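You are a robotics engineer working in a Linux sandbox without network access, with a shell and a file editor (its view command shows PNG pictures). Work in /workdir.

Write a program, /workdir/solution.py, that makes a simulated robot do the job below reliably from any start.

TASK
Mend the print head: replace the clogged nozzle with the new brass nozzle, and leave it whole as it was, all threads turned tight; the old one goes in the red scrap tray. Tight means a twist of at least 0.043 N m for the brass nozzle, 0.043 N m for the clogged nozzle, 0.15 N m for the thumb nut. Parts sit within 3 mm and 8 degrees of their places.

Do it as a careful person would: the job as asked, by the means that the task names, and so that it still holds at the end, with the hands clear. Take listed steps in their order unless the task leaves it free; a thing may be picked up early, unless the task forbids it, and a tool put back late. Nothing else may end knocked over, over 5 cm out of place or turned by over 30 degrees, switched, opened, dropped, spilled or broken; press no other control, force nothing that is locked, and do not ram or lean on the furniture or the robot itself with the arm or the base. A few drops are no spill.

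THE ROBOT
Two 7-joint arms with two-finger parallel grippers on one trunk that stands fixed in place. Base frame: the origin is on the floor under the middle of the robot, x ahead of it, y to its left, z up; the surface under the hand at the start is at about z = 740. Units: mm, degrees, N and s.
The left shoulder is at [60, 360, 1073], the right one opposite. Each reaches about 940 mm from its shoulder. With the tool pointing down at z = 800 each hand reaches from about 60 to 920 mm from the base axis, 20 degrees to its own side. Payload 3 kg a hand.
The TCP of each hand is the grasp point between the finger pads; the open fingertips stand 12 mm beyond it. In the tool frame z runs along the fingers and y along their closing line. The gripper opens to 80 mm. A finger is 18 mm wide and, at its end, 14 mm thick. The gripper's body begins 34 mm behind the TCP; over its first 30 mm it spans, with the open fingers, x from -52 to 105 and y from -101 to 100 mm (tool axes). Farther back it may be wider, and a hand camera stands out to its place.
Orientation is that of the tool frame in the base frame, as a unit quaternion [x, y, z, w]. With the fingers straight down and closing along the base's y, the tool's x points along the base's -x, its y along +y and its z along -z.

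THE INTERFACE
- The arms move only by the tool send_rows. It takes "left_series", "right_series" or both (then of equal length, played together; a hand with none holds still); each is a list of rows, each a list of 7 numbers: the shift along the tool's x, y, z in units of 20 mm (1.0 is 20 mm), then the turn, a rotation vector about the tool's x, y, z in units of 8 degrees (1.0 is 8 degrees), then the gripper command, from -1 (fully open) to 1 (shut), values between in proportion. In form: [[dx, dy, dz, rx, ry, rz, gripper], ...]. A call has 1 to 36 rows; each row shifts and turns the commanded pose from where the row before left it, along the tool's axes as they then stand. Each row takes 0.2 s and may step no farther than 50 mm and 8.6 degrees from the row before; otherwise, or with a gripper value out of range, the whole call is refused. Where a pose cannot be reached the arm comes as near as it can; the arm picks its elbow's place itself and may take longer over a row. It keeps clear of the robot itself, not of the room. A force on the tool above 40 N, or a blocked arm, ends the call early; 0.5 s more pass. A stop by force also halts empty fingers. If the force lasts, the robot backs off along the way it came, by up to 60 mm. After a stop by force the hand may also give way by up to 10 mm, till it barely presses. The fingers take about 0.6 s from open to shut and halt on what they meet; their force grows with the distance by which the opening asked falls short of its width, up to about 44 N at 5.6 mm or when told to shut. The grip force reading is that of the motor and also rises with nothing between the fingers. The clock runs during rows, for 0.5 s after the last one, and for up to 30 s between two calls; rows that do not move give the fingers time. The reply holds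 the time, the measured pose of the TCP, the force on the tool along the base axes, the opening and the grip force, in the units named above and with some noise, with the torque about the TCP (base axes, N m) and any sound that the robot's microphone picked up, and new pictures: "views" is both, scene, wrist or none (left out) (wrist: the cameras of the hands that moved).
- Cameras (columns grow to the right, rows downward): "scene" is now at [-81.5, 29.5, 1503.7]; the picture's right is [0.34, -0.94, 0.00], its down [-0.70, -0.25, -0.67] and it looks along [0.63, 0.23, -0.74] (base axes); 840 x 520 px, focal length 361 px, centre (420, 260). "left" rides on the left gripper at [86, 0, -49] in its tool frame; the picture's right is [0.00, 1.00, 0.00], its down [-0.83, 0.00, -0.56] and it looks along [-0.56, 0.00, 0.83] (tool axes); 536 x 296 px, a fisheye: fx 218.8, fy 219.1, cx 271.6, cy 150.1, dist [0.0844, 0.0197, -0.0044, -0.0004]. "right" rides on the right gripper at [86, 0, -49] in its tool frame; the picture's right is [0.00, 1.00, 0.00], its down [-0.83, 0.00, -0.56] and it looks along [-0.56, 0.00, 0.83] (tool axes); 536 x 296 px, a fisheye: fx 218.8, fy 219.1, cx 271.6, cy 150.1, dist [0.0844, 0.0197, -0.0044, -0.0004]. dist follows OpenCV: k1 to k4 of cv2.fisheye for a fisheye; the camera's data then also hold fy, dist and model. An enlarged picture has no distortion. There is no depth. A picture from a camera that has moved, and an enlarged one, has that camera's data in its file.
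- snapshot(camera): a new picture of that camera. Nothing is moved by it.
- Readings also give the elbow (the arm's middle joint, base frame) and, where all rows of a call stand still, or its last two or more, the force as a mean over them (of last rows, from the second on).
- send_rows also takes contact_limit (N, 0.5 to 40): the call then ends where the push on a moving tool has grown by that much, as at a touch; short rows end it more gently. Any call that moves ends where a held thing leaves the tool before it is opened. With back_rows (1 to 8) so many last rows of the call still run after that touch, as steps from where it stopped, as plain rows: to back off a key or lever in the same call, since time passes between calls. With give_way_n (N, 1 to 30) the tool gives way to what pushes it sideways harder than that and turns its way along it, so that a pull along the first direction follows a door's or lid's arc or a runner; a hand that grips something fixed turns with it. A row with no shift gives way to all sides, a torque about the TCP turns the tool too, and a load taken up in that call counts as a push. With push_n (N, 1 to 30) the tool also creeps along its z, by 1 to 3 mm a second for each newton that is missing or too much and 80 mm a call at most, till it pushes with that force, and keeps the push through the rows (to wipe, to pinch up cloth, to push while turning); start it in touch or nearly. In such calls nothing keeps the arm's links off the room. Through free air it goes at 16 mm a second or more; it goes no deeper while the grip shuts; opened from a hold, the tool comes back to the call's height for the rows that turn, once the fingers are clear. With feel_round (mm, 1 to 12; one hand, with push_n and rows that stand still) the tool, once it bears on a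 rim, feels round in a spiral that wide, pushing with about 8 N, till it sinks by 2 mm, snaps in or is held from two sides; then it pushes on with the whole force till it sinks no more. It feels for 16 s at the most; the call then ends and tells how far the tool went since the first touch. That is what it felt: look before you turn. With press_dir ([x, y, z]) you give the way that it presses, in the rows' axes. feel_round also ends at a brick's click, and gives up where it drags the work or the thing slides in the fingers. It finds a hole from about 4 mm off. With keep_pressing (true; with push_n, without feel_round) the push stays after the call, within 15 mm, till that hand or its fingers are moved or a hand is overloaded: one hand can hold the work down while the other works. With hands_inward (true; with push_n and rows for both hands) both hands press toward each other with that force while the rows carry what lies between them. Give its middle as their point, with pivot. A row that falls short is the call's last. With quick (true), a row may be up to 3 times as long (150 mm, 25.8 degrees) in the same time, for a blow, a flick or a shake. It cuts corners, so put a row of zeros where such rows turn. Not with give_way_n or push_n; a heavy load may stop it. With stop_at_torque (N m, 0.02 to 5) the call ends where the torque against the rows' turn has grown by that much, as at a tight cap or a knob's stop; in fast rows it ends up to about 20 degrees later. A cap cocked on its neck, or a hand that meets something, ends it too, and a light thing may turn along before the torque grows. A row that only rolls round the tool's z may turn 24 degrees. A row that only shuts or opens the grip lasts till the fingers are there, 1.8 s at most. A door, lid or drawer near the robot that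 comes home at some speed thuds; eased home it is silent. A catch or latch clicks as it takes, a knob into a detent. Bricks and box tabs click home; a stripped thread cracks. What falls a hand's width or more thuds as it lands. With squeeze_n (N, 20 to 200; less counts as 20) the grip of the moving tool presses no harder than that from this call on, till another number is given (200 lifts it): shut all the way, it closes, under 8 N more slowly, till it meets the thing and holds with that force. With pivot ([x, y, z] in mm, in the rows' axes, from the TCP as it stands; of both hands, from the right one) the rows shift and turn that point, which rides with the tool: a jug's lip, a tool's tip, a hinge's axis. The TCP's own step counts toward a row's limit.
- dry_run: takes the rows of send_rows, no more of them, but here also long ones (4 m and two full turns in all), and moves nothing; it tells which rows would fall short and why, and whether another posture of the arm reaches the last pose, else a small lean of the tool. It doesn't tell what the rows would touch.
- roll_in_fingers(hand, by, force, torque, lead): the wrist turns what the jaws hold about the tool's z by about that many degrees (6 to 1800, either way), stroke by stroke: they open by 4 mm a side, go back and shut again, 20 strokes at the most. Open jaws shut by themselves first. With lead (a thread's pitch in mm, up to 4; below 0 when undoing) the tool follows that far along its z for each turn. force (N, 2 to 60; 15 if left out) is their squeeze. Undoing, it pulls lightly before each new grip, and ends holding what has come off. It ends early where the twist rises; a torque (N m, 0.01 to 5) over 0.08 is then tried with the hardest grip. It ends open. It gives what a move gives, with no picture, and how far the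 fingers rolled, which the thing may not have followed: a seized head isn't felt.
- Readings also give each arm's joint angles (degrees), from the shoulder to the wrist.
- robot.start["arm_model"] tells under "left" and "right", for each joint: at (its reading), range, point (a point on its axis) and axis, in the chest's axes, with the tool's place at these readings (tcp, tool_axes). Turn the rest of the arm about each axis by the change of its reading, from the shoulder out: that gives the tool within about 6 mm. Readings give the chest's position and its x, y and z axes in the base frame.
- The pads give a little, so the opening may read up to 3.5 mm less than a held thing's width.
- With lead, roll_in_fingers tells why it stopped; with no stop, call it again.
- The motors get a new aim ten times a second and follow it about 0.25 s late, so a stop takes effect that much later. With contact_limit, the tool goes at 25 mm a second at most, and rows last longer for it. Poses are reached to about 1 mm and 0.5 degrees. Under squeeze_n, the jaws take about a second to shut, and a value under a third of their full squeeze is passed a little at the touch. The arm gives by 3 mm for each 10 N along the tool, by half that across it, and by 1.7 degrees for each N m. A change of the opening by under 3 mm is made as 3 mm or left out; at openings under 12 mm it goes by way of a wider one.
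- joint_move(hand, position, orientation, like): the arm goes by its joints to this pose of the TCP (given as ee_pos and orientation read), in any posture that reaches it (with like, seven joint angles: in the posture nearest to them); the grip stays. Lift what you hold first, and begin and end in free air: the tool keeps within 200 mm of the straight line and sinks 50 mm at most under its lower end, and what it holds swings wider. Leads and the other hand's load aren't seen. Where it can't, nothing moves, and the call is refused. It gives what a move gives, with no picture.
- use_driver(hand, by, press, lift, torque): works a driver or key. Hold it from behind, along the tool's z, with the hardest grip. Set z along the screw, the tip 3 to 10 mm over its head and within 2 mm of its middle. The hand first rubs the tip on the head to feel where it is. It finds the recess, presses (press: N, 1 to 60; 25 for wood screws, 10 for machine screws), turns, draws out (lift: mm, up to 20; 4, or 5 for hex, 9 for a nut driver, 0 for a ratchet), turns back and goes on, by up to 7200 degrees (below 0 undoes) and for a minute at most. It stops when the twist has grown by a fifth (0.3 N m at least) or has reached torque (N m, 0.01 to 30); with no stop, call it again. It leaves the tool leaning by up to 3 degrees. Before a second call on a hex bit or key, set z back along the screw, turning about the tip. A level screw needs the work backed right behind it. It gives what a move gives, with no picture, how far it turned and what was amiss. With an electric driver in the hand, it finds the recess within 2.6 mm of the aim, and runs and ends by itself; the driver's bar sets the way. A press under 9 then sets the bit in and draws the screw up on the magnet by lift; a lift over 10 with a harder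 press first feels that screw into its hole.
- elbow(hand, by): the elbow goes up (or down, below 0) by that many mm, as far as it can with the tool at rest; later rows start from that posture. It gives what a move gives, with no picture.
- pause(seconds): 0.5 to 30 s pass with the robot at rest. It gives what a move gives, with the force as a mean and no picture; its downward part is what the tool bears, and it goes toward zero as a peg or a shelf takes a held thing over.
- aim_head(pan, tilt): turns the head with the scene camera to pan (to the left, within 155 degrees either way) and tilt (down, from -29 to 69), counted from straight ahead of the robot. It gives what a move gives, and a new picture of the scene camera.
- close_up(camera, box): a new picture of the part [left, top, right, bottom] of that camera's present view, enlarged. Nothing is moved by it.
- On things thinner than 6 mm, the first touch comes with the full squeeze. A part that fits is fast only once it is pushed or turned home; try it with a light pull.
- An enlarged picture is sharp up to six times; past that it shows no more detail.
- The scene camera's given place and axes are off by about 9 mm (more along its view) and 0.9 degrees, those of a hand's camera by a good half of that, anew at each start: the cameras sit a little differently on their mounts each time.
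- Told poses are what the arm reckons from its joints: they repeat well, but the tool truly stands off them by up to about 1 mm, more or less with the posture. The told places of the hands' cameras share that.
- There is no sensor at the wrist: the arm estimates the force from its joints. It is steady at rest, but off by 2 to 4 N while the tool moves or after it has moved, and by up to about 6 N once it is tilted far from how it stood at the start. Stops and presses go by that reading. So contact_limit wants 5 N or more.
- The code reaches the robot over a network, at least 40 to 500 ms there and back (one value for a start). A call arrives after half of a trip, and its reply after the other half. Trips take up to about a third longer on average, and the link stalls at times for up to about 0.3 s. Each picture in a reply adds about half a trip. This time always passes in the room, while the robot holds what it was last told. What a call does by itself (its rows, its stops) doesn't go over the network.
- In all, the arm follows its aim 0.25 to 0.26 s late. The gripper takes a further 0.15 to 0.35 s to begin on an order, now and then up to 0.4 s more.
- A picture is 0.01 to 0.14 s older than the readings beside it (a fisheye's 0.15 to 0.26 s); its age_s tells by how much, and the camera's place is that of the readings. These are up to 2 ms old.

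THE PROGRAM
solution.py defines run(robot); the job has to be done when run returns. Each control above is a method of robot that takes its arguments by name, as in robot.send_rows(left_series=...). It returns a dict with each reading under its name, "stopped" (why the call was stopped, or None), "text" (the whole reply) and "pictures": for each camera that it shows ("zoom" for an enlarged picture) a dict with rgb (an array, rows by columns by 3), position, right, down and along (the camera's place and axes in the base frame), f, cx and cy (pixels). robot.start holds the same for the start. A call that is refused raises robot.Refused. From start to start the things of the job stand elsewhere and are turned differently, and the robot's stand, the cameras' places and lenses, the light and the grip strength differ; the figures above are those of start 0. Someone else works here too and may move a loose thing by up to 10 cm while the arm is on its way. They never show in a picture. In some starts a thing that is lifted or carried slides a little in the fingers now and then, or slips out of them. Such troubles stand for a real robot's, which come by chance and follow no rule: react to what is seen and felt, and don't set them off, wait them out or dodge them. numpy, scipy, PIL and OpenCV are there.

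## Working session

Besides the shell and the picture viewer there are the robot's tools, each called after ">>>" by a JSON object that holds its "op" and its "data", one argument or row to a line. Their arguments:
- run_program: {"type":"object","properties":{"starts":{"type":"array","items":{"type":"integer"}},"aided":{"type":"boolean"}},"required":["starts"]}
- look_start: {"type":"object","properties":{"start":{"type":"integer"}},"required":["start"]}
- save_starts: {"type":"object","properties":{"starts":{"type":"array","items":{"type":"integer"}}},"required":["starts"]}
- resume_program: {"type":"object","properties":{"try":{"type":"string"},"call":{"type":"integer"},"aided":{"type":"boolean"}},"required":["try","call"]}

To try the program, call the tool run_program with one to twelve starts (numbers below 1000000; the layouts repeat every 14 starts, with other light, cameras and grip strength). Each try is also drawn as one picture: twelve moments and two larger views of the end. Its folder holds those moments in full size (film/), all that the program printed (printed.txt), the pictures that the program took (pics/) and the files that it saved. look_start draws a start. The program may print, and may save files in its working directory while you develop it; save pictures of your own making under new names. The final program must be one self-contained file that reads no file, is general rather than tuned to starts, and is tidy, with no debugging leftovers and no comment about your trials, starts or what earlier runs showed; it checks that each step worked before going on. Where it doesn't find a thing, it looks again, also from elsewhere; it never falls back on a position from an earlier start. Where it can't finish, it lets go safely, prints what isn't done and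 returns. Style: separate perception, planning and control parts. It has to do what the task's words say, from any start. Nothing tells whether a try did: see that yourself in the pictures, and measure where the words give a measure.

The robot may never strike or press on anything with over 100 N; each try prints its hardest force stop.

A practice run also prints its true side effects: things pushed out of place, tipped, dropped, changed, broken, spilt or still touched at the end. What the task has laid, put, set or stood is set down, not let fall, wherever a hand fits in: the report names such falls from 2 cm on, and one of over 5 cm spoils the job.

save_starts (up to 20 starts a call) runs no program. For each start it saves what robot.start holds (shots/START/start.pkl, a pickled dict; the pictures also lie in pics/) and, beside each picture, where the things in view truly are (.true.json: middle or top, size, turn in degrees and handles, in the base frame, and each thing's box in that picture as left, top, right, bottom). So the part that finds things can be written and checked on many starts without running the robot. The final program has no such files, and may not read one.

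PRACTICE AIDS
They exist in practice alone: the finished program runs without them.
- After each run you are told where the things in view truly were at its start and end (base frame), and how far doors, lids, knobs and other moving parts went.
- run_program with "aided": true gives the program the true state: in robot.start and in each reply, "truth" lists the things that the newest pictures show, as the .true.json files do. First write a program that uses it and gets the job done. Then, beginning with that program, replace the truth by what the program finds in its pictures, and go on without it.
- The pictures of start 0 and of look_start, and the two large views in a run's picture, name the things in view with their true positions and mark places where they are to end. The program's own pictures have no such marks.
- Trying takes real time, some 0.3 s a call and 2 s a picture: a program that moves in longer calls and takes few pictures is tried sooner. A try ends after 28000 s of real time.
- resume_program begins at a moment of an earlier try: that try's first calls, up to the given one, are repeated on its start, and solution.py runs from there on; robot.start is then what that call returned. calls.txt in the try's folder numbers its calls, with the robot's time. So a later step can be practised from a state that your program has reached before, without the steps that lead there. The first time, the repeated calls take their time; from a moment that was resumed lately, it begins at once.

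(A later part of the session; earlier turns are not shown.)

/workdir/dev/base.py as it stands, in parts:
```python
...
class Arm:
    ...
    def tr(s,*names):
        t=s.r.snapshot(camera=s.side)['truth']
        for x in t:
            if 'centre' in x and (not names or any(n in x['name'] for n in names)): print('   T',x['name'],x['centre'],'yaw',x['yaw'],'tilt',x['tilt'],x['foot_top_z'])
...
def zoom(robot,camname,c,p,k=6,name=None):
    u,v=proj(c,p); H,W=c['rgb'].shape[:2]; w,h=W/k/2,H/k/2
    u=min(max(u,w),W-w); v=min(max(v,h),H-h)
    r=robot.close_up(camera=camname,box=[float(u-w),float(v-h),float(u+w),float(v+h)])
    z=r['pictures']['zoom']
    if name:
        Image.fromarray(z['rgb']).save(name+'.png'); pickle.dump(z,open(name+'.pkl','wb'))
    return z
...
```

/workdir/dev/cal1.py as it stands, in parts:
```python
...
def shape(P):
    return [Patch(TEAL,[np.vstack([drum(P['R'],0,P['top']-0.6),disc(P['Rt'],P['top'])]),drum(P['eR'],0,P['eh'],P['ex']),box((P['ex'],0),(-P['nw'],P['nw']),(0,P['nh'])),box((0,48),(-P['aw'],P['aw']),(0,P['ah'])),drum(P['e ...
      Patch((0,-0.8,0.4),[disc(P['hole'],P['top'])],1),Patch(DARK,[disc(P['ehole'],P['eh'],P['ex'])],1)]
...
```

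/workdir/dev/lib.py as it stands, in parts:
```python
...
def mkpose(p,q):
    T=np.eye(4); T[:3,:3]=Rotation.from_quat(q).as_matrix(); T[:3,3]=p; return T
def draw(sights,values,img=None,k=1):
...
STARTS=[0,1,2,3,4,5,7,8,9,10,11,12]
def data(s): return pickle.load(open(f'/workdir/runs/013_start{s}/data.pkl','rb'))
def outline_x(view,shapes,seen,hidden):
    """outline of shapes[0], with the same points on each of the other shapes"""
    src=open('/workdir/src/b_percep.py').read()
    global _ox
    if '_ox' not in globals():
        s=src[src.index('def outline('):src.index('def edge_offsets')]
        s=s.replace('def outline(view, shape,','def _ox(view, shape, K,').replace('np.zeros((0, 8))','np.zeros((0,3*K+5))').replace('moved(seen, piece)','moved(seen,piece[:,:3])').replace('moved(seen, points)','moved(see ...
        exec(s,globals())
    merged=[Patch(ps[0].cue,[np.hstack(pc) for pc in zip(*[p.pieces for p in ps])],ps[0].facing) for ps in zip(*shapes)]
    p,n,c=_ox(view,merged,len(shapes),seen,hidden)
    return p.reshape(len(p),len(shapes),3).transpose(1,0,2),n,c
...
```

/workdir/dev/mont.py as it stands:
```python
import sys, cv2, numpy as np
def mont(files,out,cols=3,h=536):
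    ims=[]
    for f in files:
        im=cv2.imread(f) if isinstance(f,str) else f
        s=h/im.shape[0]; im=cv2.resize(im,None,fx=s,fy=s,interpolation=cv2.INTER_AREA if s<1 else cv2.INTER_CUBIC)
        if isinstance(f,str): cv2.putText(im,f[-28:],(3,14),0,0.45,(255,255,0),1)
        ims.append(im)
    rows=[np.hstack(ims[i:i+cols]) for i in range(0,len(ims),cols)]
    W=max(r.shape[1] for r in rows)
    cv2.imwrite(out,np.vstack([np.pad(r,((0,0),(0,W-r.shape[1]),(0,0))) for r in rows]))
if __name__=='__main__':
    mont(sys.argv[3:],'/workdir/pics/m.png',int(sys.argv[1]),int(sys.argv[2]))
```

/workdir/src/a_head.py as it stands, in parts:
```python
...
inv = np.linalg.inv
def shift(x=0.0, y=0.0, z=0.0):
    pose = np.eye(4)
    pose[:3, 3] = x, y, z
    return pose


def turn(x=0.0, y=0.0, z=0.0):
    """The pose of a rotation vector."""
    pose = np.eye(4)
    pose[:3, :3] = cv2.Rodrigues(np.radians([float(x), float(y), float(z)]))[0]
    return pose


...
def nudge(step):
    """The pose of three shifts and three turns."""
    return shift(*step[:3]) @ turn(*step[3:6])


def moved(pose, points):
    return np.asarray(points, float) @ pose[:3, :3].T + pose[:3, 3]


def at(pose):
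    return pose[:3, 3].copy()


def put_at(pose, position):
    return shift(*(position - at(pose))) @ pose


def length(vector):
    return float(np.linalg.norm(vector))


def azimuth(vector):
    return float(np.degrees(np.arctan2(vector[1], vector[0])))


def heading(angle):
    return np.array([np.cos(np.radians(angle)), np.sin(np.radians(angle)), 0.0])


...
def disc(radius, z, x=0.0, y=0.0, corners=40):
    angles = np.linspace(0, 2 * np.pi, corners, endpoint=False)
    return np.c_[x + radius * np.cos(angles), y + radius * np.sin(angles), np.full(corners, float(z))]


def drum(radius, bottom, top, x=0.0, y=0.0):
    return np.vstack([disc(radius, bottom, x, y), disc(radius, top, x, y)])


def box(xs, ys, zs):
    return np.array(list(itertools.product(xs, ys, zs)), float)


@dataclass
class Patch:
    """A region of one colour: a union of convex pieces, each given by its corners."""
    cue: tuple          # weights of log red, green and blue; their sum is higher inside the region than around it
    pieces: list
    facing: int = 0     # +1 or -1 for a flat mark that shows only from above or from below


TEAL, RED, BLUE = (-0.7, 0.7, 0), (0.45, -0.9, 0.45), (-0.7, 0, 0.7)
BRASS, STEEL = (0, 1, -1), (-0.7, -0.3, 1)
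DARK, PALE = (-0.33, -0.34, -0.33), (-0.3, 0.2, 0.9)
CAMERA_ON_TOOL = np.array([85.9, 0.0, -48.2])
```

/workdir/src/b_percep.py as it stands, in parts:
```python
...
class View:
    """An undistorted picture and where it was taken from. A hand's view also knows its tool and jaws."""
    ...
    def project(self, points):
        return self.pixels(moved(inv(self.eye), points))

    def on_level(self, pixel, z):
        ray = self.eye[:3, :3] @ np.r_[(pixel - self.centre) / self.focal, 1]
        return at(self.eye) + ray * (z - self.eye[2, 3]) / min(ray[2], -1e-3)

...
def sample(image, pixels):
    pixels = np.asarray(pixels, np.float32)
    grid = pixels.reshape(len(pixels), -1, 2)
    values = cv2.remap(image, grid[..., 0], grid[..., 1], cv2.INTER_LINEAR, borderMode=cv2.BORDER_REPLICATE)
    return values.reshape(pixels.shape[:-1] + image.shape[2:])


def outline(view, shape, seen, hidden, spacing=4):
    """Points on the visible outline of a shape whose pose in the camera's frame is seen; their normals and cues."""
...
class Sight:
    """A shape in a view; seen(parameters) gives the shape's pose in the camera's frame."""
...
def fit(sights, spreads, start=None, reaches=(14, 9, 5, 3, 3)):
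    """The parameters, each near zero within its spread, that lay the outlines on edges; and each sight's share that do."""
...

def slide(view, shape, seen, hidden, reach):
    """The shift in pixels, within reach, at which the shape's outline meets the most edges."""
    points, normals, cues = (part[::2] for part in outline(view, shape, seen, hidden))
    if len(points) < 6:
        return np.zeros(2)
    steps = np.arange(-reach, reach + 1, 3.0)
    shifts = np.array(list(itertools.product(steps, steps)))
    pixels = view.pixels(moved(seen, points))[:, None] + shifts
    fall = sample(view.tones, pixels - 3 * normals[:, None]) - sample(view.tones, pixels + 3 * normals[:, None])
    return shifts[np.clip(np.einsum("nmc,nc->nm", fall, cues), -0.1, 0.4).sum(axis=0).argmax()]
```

View /workdir/pics/m.png

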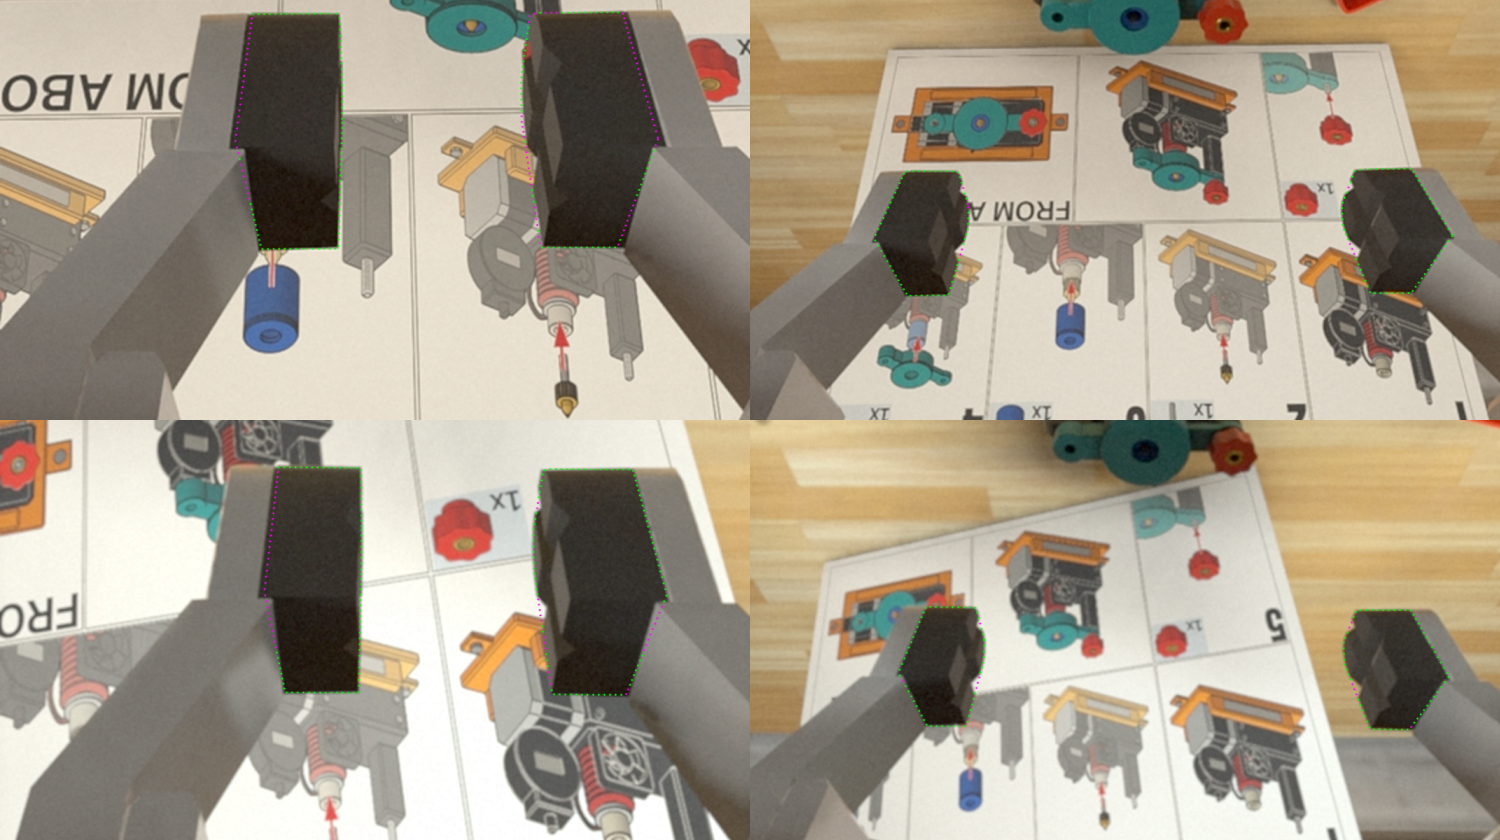

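```bash
cd /workdir; cat >> dev/lib.py <<'E'
def wire(view,pieces,T=np.eye(4),im=None,k=1,col=(0,255,0)):
    if im is None: im=cv2.resize(((view.rgb[...,::-1]/255.)**0.6*255).astype('uint8'),None,fx=k,fy=k,interpolation=cv2.INTER_CUBIC)
    for pc in pieces:
        px=np.round(((view.project(moved(T,pc))+.5)*k-.5)*8).astype(np.int32)
        if len(pc)==8:
            for i in range(8):
                for b in (1,2,4):
                    if not i&b: cv2.line(im,tuple(px[i]),tuple(px[i|b]),col,1,cv2.LINE_AA,3)
        else: cv2.polylines(im,[cv2.convexHull(px)],True,col,1,cv2.LINE_AA,3)
    return im
def raw_tool(c):
    Rc=np.array([c['right'],c['down'],c['along']]).T; a=np.array([-0.562,0,0.827]); a/=length(a)
    Rm=np.array([[0,1,0],np.cross(a,[0,1,0]),a]).T
    T=np.eye(4); T[:3,:3]=Rc@Rm.T; T[:3,3]=c['position']-T[:3,:3]@[85.9,0,-48.2]; return T
E
cat > dev/t.py <<'E'
exec(open('/workdir/dev/lib.py').read())
P,M=pickle.load(open('/workdir/dev/M2.pkl','rb'))
d=data(2); H=shift(d['H'][0],d['H'][1],740)@turn(z=d['face']+90)
B=[box((-68,70),(-37,37),(0,4)),box((-60,62),(-31,31),(0,16)),box((-84,86),(-7,7),(0,4)),box((-58,60),(-21,21),(0,48)),box((-16,16),(0,26),(46,78)),box((-62,-21),(-8,8),(52,98)),box((40,56),(-8,8),(48,98)),drum(15,0,22,-150),box((-180,-120),(-8,8),(0,4))]
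ims=[]
for k in ('duct0','duct1','duct2','duct3'): ims.append(wire(View(d[k],mkpose(*d[k]['tool']),80,M[2][:6]),B,H))
T=raw_tool(d['over_raw']); ims.append(wire(View(d['over3'],T,80,M[2][:6]),B,H))
v=View(d['over'],T,80,M[2][:6]); ims.append(wire(v,B,H))
print([v.on_level(np.array(p)*536/380,740) for p in ((122,242),(286,249),(0,89),(379,90))])
mont(ims,'/workdir/pics/m.png',3,536)
st=json.load(open(glob.glob('shots/2/pics/*scene*.true.json')[0])); print(st)
E
python3 dev/t.py
```

```text
[array([839.34, -72.84, 740.  ]), array([863.02, 357.88, 740.  ]), array([ 521.08, -193.88,  740.  ]), array([522.74, 396.55, 740.  ])]
{'time_s': 0.0, 'things': [{'name': 'fan duct', 'centre': [680.0, 103.0, 846.0], 'size': [110.0, 50.0, 16.0], 'yaw': -90.0, 'tilt': 0, 'foot_top_z': [838.0, 855.0], 'box': [441, 228, 482, 245]}, {'name': 'brass nozzle', 'centre': [772.0, 28.0, 746.0], 'size': [13.0, 13.0, 37.0], 'yaw': 20.0, 'tilt': 90, 'foot_top_z': [740.0, 753.0]}, {'name': 'thumb nut', 'centre': [680.0, 148.0, 852.0], 'size': [26.0, 26.0, 17.0], 'yaw': -90.0, 'tilt': 0, 'foot_top_z': [844.0, 861.0], 'box': [440, 226, 450, 236]}, {'name': 'red scrap tray', 'top': [587.0, 240.0, 744.0], 'size': [110.0, 80.0], 'yaw': -88.0}, {'name': 'red scrap tray', 'centre': [587.0, 240.0, 751.0], 'size': [120.0, 90.0, 22.0], 'yaw': -88.0, 'tilt': 0, 'foot_top_z': [740.0, 762.0], 'box': [379, 259, 429, 294]}]}
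```

View /workdir/pics/m.png

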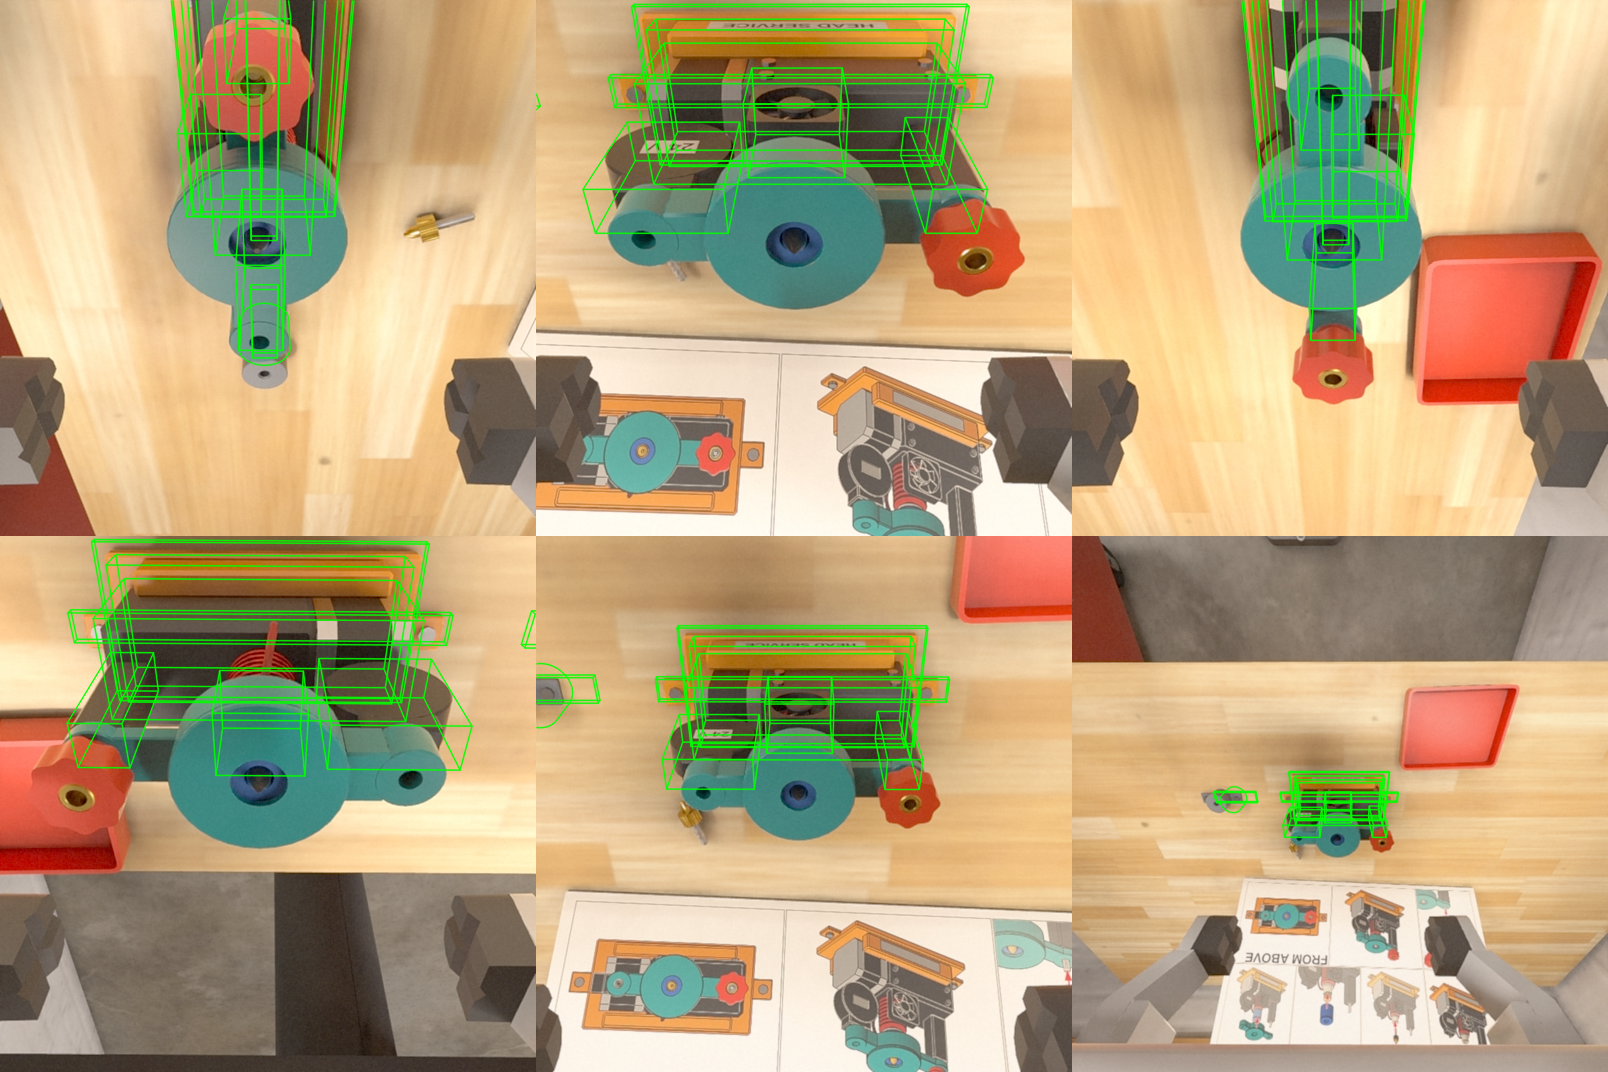

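```bash
cd /workdir; cat > dev/t.py <<'E'
exec(open('/workdir/dev/lib.py').read())
P,M=pickle.load(open('/workdir/dev/M2.pkl','rb'))
def ortho(v,H,z,xs,ys,k=4):
    X,Y=np.meshgrid(np.arange(xs[0],xs[1],1/k),np.arange(ys[0],ys[1],1/k))
    im=sample(v.rgb,v.project(moved(H,np.dstack([X,Y,X*0+z]))))[...,::-1].copy()
    for x in range(-300,300,10): cv2.line(im,((x-xs[0])*k,0),((x-xs[0])*k,9999),(255,0,0) if x%50==0 else (200,200,120),1)
    for y in range(-300,300,10): cv2.line(im,(0,(y-ys[0])*k),(9999,(y-ys[0])*k),(255,0,0) if y%50==0 else (200,200,120),1)
    return im
ims=[]
d=data(2); H=shift(d['H'][0],d['H'][1],740)@turn(z=d['face']+90); T=raw_tool(d['over_raw'])
ims.append(ortho(View(d['over3'],T,80,M[2][:6]),H,3,(-100,100),(-50,50)))
ims.append(ortho(View(d['duct3'],mkpose(*d['duct3']['tool']),80,M[2][:6]),H,3,(-100,100),(-50,50)))
d=data(3); H=shift(d['H'][0],d['H'][1],740)@turn(z=d['face']+90)
j=sorted(glob.glob('runs/013_start3/pics/*zoom.json')); print({k:v for k,v in json.load(open(j[-1])).items()})
T=raw_tool(d['over_raw']); ims.append(ortho(View(d['over'],T,80,M[3][:6]),H,3,(-250,-50),(-50,50)));ims.append(ortho(View(d['over'],T,80,M[3][:6]),H,20,(-250,-50),(-50,50)))
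mont(ims,'/workdir/pics/m.png',2,400)
E
python3 dev/t.py; grep -h -i "leaflet\|holder" runs/0*_start6/printed.txt | head -5; ls runs/013_start3; head -c 600 runs/013_start3/calls.txt
```

```text
{'position': [665.5, 149.3, 948.0], 'right': [0.0005, 1.0, 0.0023], 'down': [0.8277, -0.0017, 0.5613], 'along': [0.5613, 0.0016, -0.8277], 'f': 368.2, 'cx': 268.0, 'cy': 351.4, 'age_s': 0.203}
holder (520, 840, 3) {'position': array([ -72.9,    3.3, 1509.3]), 'right': array([ 0.0368, -0.9993,  0.    ]), 'down': array([-0.6961, -0.0256, -0.7175]), 'along': array([ 0.717 ,  0.0264, -0.6965]), 'f': 4026.0, 'cx': -289.1, 'cy': 47.3, 'age_s': 0.103}
[{'name': 'fan duct', 'centre': [680.0, 3.0, 846.0], 'size': [110.0, 50.0, 16.0], 'yaw': -90.0, 'tilt': 0, 'foot_top_z': [838.0, 855.0]}, {'name': 'brass nozzle', 'centre': [614.0, -118.0, 746.0], 'size': [13.0, 13.0, 37.0], 'yaw': -22.0, 'tilt': 90, 'foot_top_z': [740.0, 753.0]}, {'name': 'silicone sock', 'centre': [680.0, 0.0, 840.0], 'size': [22.0, 22.0, 24.0], 'yaw': -90.0, 'tilt': 0, 'foot_top_z': [828.0, 852.0]}, {'name': 'thumb nut', 'centre': [680.0, 48.0, 854.0], 'size': [26.0, 26.0, 17.0], 'yaw': 46.0, 'tilt': 0, 'foot_top_z': [846.0, 863.0]}, {'name': 'clogged nozzle', 'centre': [680.0, 0.0, 839.0], 'size': [13.0, 13.0, 37.0], 'yaw': -90.0, 'tilt': 0, 'foot_top_z': [820.0, 857.0]}, {'name': 'red scrap tray', 'top': [638.0, 150.0, 744.0], 'size': [110.0, 80.0], 'yaw': 29.0}, {'name': 'red scrap tray', 'centre': [638.0, 150.0, 751.0], 'size': [120.0, 90.0, 22.0], 'yaw': 29.0, 'tilt': 0, 'foot_top_z': [740.0, 762.0]}, {'name': 'leaflet', 'centre': [1028.0, -26.0, 873.0], 'size': [420.0, 193.0, 265.0], 'yaw': -108.0, 'tilt': 0, 'foot_top_z': [740.0, 1005.0]}]
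   T leaflet [1028.0, -26.0, 873.0] yaw -108.0 tilt 0 [740.0, 1005.0]
b0.png
b0w.png
b1.png
b1w.png
calls.txt
data.pkl
duct0.png
duct1.png
duct3.png
film
film.png
fing20.png
fing80.png
over.png
over3.png
over_raw.png
pics
printed.txt
r0w.png
scene0.png
scene1.png
scene2.png
scene4.png
solution.py
1 1.1 s pause
2 2.3 s pause
3 4.8 s send_rows
4 7.4 s send_rows
5 7.6 s snapshot
6 9.3 s aim_head
7 9.8 s close_up
8 10.4 s close_up
9 14.3 s joint_move
10 14.5 s snapshot
11 14.9 s snapshot
12 15.2 s close_up
13 15.7 s close_up
14 16.1 s close_up
15 17.9 s send_rows
16 18.1 s close_up
17 19.8 s send_rows
18 22.9 s joint_move
19 23.1 s close_up
20 26.5 s joint_move
21 26.7 s close_up
22 32.3 s joint_move
23 32.5 s close_up
24 37.3 s joint_move
25 40.9 s joint_move
26 41.0 s snapshot
27 41.3 s close_up
28 41.8 s close_up
29 45.5 s joint_move
30 45.7 s close_up
31 46.1 s close_up
32 50.0 s joint
```

View /workdir/pics/m.png

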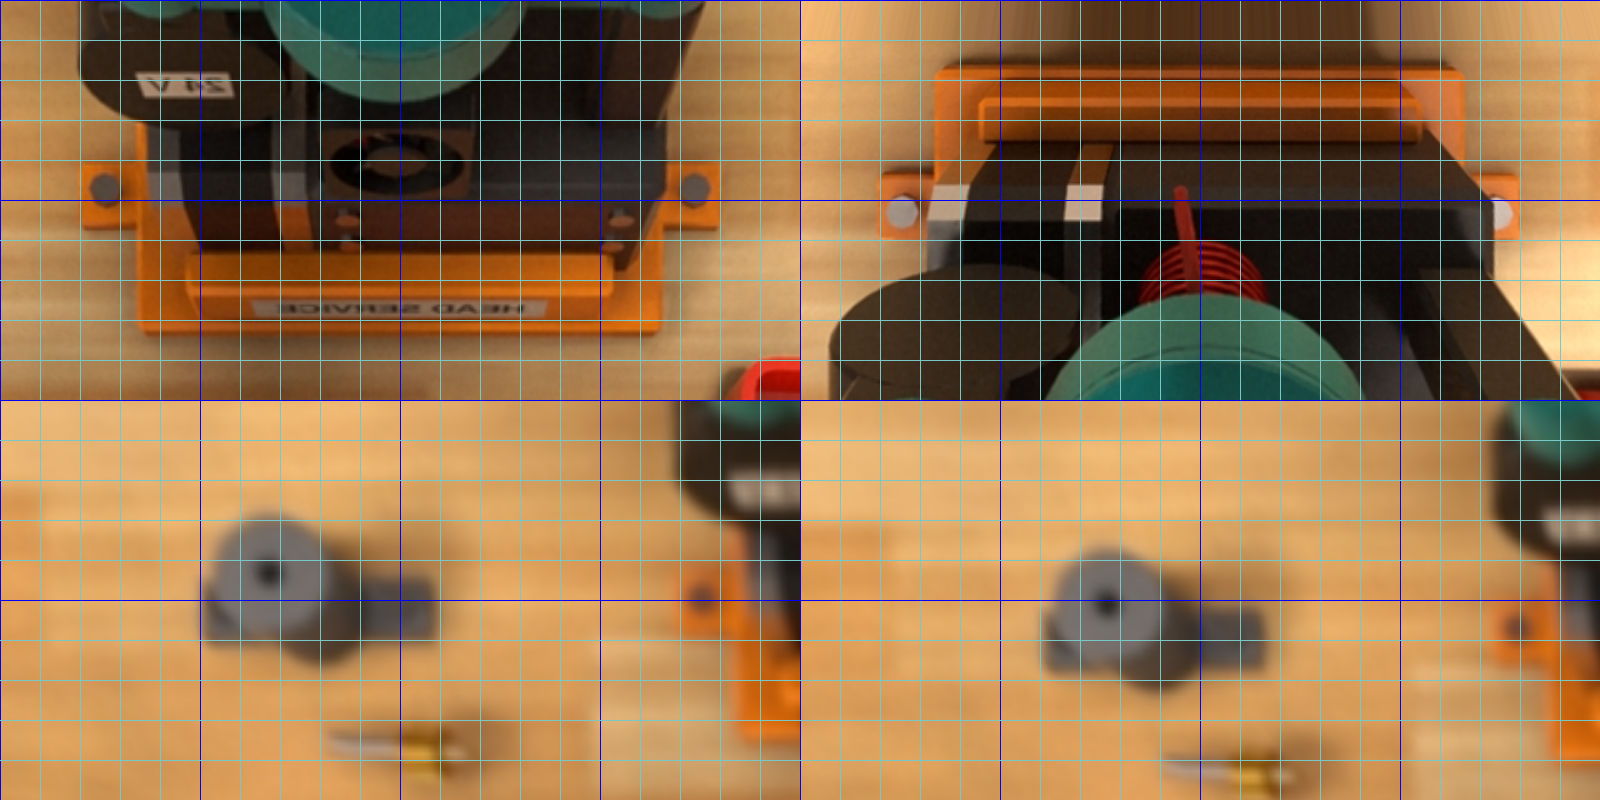

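```bash
cd /workdir; python3 - <<'E'
p='src/a_head.py'; s=open(p).read()
s=s[:s.index('TEAL, RED, BLUE')]+'''@dataclass
class Kind:
    """What a thing looks like and how it can rest on the table. Its z axis points up when it is in use."""
    name: str
    shape: list         # patches; the first one's colour is what catches the eye
    middle: tuple       # the middle of that colour
    radius: float       # and about its radius
    rests: list         # (pose at the table's origin, the yaws that look different), the pose of use first

    @property
    def corners(self):
        return np.vstack([piece for patch in self.shape for piece in patch.pieces])


TEAL, RED, BLUE, ORANGE = (-0.7, 0.7, 0), (0.45, -0.9, 0.45), (-0.7, 0, 0.7), (0.8, -0.2, -0.6)
BRASS, GREY = (0, 1, -1), (-0.7, -0.3, 1)
DARK, WHITE = (-0.33, -0.34, -0.33), (-0.4, 0, 0.8)
ANY_YAW, ONE_YAW = range(0, 360, 15), (0,)


def lying(radius, middle):
    """A round part on its side, its top toward x."""
    return shift(z=radius) @ turn(y=90) @ shift(z=-middle)


def overturned(height):
    return shift(z=height) @ turn(x=180)


def nozzle_kind(name, cue):
    head = [drum(6.3, 20, 29.5), np.vstack([drum(3.5, 29.5, 32), disc(0.8, 37)])]
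    return Kind(name, [Patch(cue, head), Patch(GREY, [drum(2.5, 0, 20)])], (0, 0, 25.5), 7,
                [(lying(6.4, 24.75), ANY_YAW)])


NEW_NOZZLE, OLD_NOZZLE = nozzle_kind("brass nozzle", BRASS), nozzle_kind("clogged nozzle", DARK)
NUT = Kind("thumb nut",
           [Patch(RED, [drum(11.5, 6.4, 17.1), drum(8, 0, 6.4),
                        *(drum(4.27, 6.4, 17.1, *8.36 * heading(a)[:2])[::2] for a in range(0, 360, 45))]),
            Patch((-0.5, 1, -0.5), [disc(4.7, 17.1)], 1), Patch(DARK, [disc(2.75, 17.1)], 1),
            Patch(DARK, [disc(2.75, 0)], -1)],
           (0, 0, 11), 12, [(np.eye(4), (0, 15, 30)), (overturned(17.1), (0, 15, 30)), (lying(12, 11.7), ANY_YAW)])
SOCK = Kind("sock", [Patch(BLUE, [drum(10.9, 0, 24)]), Patch(DARK, [disc(4.2, 24)], 1), Patch(DARK, [disc(7.5, 0)], -1)],
            (0, 0, 12), 12, [(np.eye(4), ONE_YAW), (overturned(24), ONE_YAW), (lying(11, 12), ANY_YAW)])
DUCT = Kind("fan duct",
            [Patch(TEAL, [np.vstack([drum(24.75, 0, 15.9), disc(24.25, 16.5)]),
                          drum(9.5, 0, 14.25, x=-42), box((-42, 0), (-8.2, 8.2), (0, 13.4)),
                          drum(9.9, 0, 5.7, x=48), box((0, 48), (-7.5, 7.5), (0, 5.7))]),
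             Patch((0, -0.8, 0.4), [disc(7.8, 16.5)], 1), Patch(DARK, [disc(3.2, 14.25, x=-42)], 1)],
            (0, 0, 9), 24, [(np.eye(4), ANY_YAW), (overturned(16.5), ANY_YAW)])
TRAY = Kind("scrap tray", [Patch(RED, [np.vstack([drum(5, 0, 22, x, y)[::2] for x in (-55, 55) for y in (-40, 40)])])],
            (0, 0, 12), 48, [(np.eye(4), range(0, 180, 10))])
HOLDER = Kind("holder", [Patch(GREY, [drum(14, 0, 24), box((-29, 29), (-7.5, 7.5), (0, 4))])],
              (0, 0, 12), 15, [(np.eye(4), range(0, 180, 15))])
LEAFLET = Kind("leaflet", [Patch(WHITE, [np.array([(0, -210, 0), (0, 210, 0), (96, -210, 265), (96, 210, 265)], float)])],
               (40, 0, 110), 140, [(np.eye(4), range(0, 360, 8))])

# The print head's frame lies on the table under the nozzle; x runs toward the stud and y toward the fan.
SEATS = {NEW_NOZZLE.name: shift(z=80), OLD_NOZZLE.name: shift(z=80), SOCK.name: shift(z=88),
         DUCT.name: shift(z=98), NUT.name: shift(48, 0, 103.9)}


def seated(kind):
    seat = SEATS[kind.name]
    return [Patch(patch.cue, [moved(seat, piece) for piece in patch.pieces], patch.facing) for patch in kind.shape]


HEAD = Kind("print head",
            [seated(DUCT)[0], Patch(RED, [drum(12, 110, 121, x=48)]),
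             Patch(ORANGE, [box((-65.5, 65.5), (-33, 33), (0, 4)), box((-80, 80), (-7, 7), (0, 4))])],
            (0, 0, 108), 24, [(np.eye(4), ANY_YAW)])

CAMERA_ON_TOOL = np.array([85.9, 0.0, -48.2])
FINGERTIP = 12.0


def pad_pieces(opening):
    """The two black finger pads, in the tool's frame."""
    profile = ((9.4, -5.7, 8.9), (9.4, 8.6, 8.9), (5.5, 11.5, 8.9), (-5.5, 11.5, 8.9), (-9, 8.6, 8.9), (-9, -5.7, 8))
    return [np.array([(x, side * (opening / 2 + y), z) for x, z, back in profile for y in (0.2, back)])
            for side in (-1, 1)]


def hand_pieces(opening):
    """All that the hand's camera sees of its own hand, in the tool's frame."""
    fingers = [np.vstack([box((-11, 11), side * (opening / 2 + np.array(ys)), (z,)) for ys, z in levels])
               for side in (-1, 1) for levels in ((((8, 15), 9), ((8, 15), -6)), (((8, 18), -6), ((8, 28), -34)))]
    return [*pad_pieces(opening), *fingers, box((-22, 22), (-101, 101), (-50, -34))]
'''
open(p,'w').write(s)
p='src/b_percep.py'; s=open(p).read()
s=s[:s.index('def slide(')]+'''def slide(view, shape, seen, hidden, reach):
    """Slide the shape across the picture, by up to reach pixels, to where its outline meets the most edges."""
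    points, normals, cues = outline(view, shape, seen, hidden)
    if len(points) < 12:
        return 0.0, seen
    points, normals, cues = (part[::1 + len(points) // 90] for part in (points, normals, cues))
    stride = max(1.5, reach / 12)
    steps = np.arange(-reach, reach + 0.1, stride)
    shifts = np.array(list(itertools.product(steps, steps)))
    pixels, across = view.pixels(moved(seen, points))[:, None] + shifts, 1.3 * stride * normals[:, None]
    fall = sample(view.tones, pixels - across) - sample(view.tones, pixels + across)
    scores = np.clip(np.einsum("nmc,nc->nm", fall, cues), -0.1, 0.35).mean(axis=0)
    depth = moved(seen, points)[:, 2].mean()
    return scores.max(), shift(*shifts[scores.argmax()] * depth / view.focal) @ seen


ON_TABLE = (15, 15, 0.3, 0.2, 0.2, 20)


def refine(view, kind, pose, spreads=ON_TABLE, others=(), axes=np.eye(4), reach=3.0):
    """Fit a pose that is right to about reach mm. The spreads are along the given axes. Returns pose and quality."""
    pivot = put_at(axes, moved(pose, kind.middle))
    seen = inv(view.eye) @ pivot
    sight = Sight(view, kind.shape, lambda step: seen @ nudge(step) @ inv(pivot) @ pose, view.hidden(others))
    first = int(np.clip(reach * view.focal / max(seen[2, 3], 1), 4, 40))
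    step, shares = fit([sight], spreads, reaches=np.geomspace(first, 3, 5).round().tolist() + [3])
    return pivot @ nudge(step) @ inv(pivot) @ pose, shares[0]


def blobs(view, kind, level, hidden):
    """Pixels that stand out in the kind's colour at the kind's size, the plainest first."""
    distance = length(view.on_level(view.size / 2, level) - at(view.eye))
    size = kind.radius * view.focal / min(distance, 1500)
    shrink = max(1.0, size / 6)
    cue, seen = (cv2.resize(image, None, fx=1 / shrink, fy=1 / shrink, interpolation=cv2.INTER_AREA)
                 for image in (view.tones @ np.float32(kind.shape[0].cue), 1 - hidden.astype(np.float32)))
    near, wide = (cv2.GaussianBlur(cue * seen, (0, 0), sigma) / (cv2.GaussianBlur(seen, (0, 0), sigma) + 1e-3)
                  for sigma in (0.5 * size / shrink, 1.4 * size / shrink))
    contrast = (near - wide) * (seen > 0.5)
    peaks = np.argwhere((contrast >= cv2.dilate(contrast, np.ones((7, 7)))) & (contrast > 0.035))
    return (peaks[np.argsort(-contrast[tuple(peaks.T)]), ::-1] + 0.5) * shrink - 0.5


def search(view, kind, table, allowed=lambda point: True, others=(), tries=5):
    """Where a thing rests in the view: a list of (quality, pose), the best first."""
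    hidden, found = view.hidden(others), []
    level = table + moved(kind.rests[0][0], kind.middle)[2]
    pixels = [pixel for pixel in blobs(view, kind, level, hidden)[:60] if allowed(view.on_level(pixel, level))]
    for pixel in pixels[:tries]:
        for rest, yaws in kind.rests:
            height = table + moved(rest, kind.middle)[2]
            spot = view.on_level(pixel, height)
            reach = 0.5 * kind.radius * view.focal / length(spot - at(view.eye))
            guesses = []
            for yaw in yaws:
                pose = turn(z=yaw) @ rest
                pose = shift(*(spot - moved(pose, kind.middle))) @ pose
                score, seen = slide(view, kind.shape, inv(view.eye) @ pose, hidden, reach)
                there = view.on_level(view.pixels(moved(seen, kind.middle)), height)
                guesses.append((score, shift(*(there - spot)) @ pose))
            for _, guess in sorted(guesses, key=lambda guess: -guess[0])[:2]:
                pose, quality = refine(view, kind, guess, others=others, reach=0.25 * kind.radius)
                found.append((quality, pose))
    return sorted(found, key=lambda hit: -hit[0])
'''
open(p,'w').write(s)
E
cat > dev/t.py <<'E'
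exec(open('/workdir/dev/lib.py').read())
import time
P,M=pickle.load(open('/workdir/dev/M2.pkl','rb'))
def rep(v,kind,ref,ims=None,**k):
    t=time.time(); hits=search(v,kind,740,**k); t=time.time()-t
    if not hits: return 'none'
    q,p=hits[0]; c=moved(p,(0,0,18.5)) if 'nozzle' in kind.name else at(p)
    nxt=[h[0] for h in hits if length(at(h[1])-at(p))>kind.radius*1.5]
    if ims is not None: ims+=draw([Sight(v,kind.shape,lambda m: inv(v.eye)@p,v.hidden())],0)
    return f'{kind.name[-6:]} q{q:.2f}/{max(nxt,default=0):.2f} {(c-ref)[:2].round(1)} yaw {azimuth(p[:3,2 if "nozzle" in kind.name else 0]):.0f} {t:.1f}s'
ims=[]
for s in STARTS:
    d=data(s); tr={k:np.array(v['centre']) for k,v in d['truth'].items()}; T=raw_tool(d['over_raw'])
    v=View(d['scene4']); print(s,'|'.join([rep(v,HEAD,d['H']),rep(v,TRAY,tr['red scrap tray']),rep(v,NEW_NOZZLE,tr.get('brass nozzle',0),allowed=lambda p: length((p-d['H'])[:2])<260 and (p-d['H'])@heading(d['face'])<120,tries=8)]))
    v=View(d['over'],T,80,M[s][:6]); print('    ','|'.join([rep(v,LEAFLET,d['H'],ims,tries=2),rep(v,TRAY,tr['red scrap tray']),rep(v,HOLDER,d['H'])]))
mont(ims,'/workdir/pics/m.png',4,400)
E
python3 dev/t.py
```

```text
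0 t head q0.75/0.32 [ 0.5 -8. ] yaw 90 0.3s|p tray q0.72/0.37 [ 1.1 -8.6] yaw 119 0.2s|nozzle q0.74/0.66 [ 0.1 -7.8] yaw 33 0.2s
     eaflet q0.38/0.04 [ 438.2 -116.8] yaw 12 0.1s|p tray q0.51/0.45 [ 1.1 -3.8] yaw 121 0.1s|holder q0.75/0.72 [   2.1 -168.1] yaw 92 0.1s
1 t head q0.64/0.18 [-1.   0.5] yaw 91 0.4s|p tray q0.49/0.24 [-1.3 -3. ] yaw 170 0.1s|nozzle q0.64/0.60 [ 76.4 139.4] yaw 176 0.2s
     eaflet q0.40/0.15 [709.3  48.9] yaw 17 0.1s|p tray q0.51/0.50 [-258.  -411.9] yaw -1 0.1s|holder q0.72/0.60 [   1.  -167.6] yaw 90 0.1s
2 t head q0.69/0.26 [ 7.3 -7.3] yaw 90 0.3s|p tray q0.80/0.33 [ 5.  -7.6] yaw 92 0.2s|nozzle q0.75/0.70 [-84.7  10.2] yaw -100 0.2s
     eaflet q0.57/0.15 [327.4 -21.7] yaw -0 0.1s|p tray q0.71/0.52 [ 1.8 -3. ] yaw 92 0.1s|holder q0.70/0.66 [   1.3 -172.8] yaw 92 0.1s
3 t head q0.60/0.30 [-24.9   5.9] yaw 90 0.3s|p tray q0.51/0.34 [-23.    6.1] yaw 17 0.2s|nozzle q0.82/0.64 [-23.9   8.3] yaw 94 0.2s
     eaflet q0.48/0.25 [617.5 157. ] yaw -162 0.1s|p tray q0.56/0.48 [ 5.5 -1.8] yaw 18 0.1s|holder q0.67/0.50 [  -1.9 -173.2] yaw 91 0.1sTraceback (most recent call last):
  File "/workdir/dev/t.py", line 14, in <module>
    v=View(d['scene4']); print(s,'|'.join([rep(v,HEAD,d['H']),rep(v,TRAY,tr['red scrap tray']),rep(v,NEW_NOZZLE,tr.get('brass nozzle',0),allowed=lambda p: length((p-d['H'])[:2])<260 and (p-d['H'])@heading(d['face'])<120,tries=8)]))
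                                                                         ~~^^^^^^^^^^^^^^^^^^
KeyError: 'red scrap tray'
```

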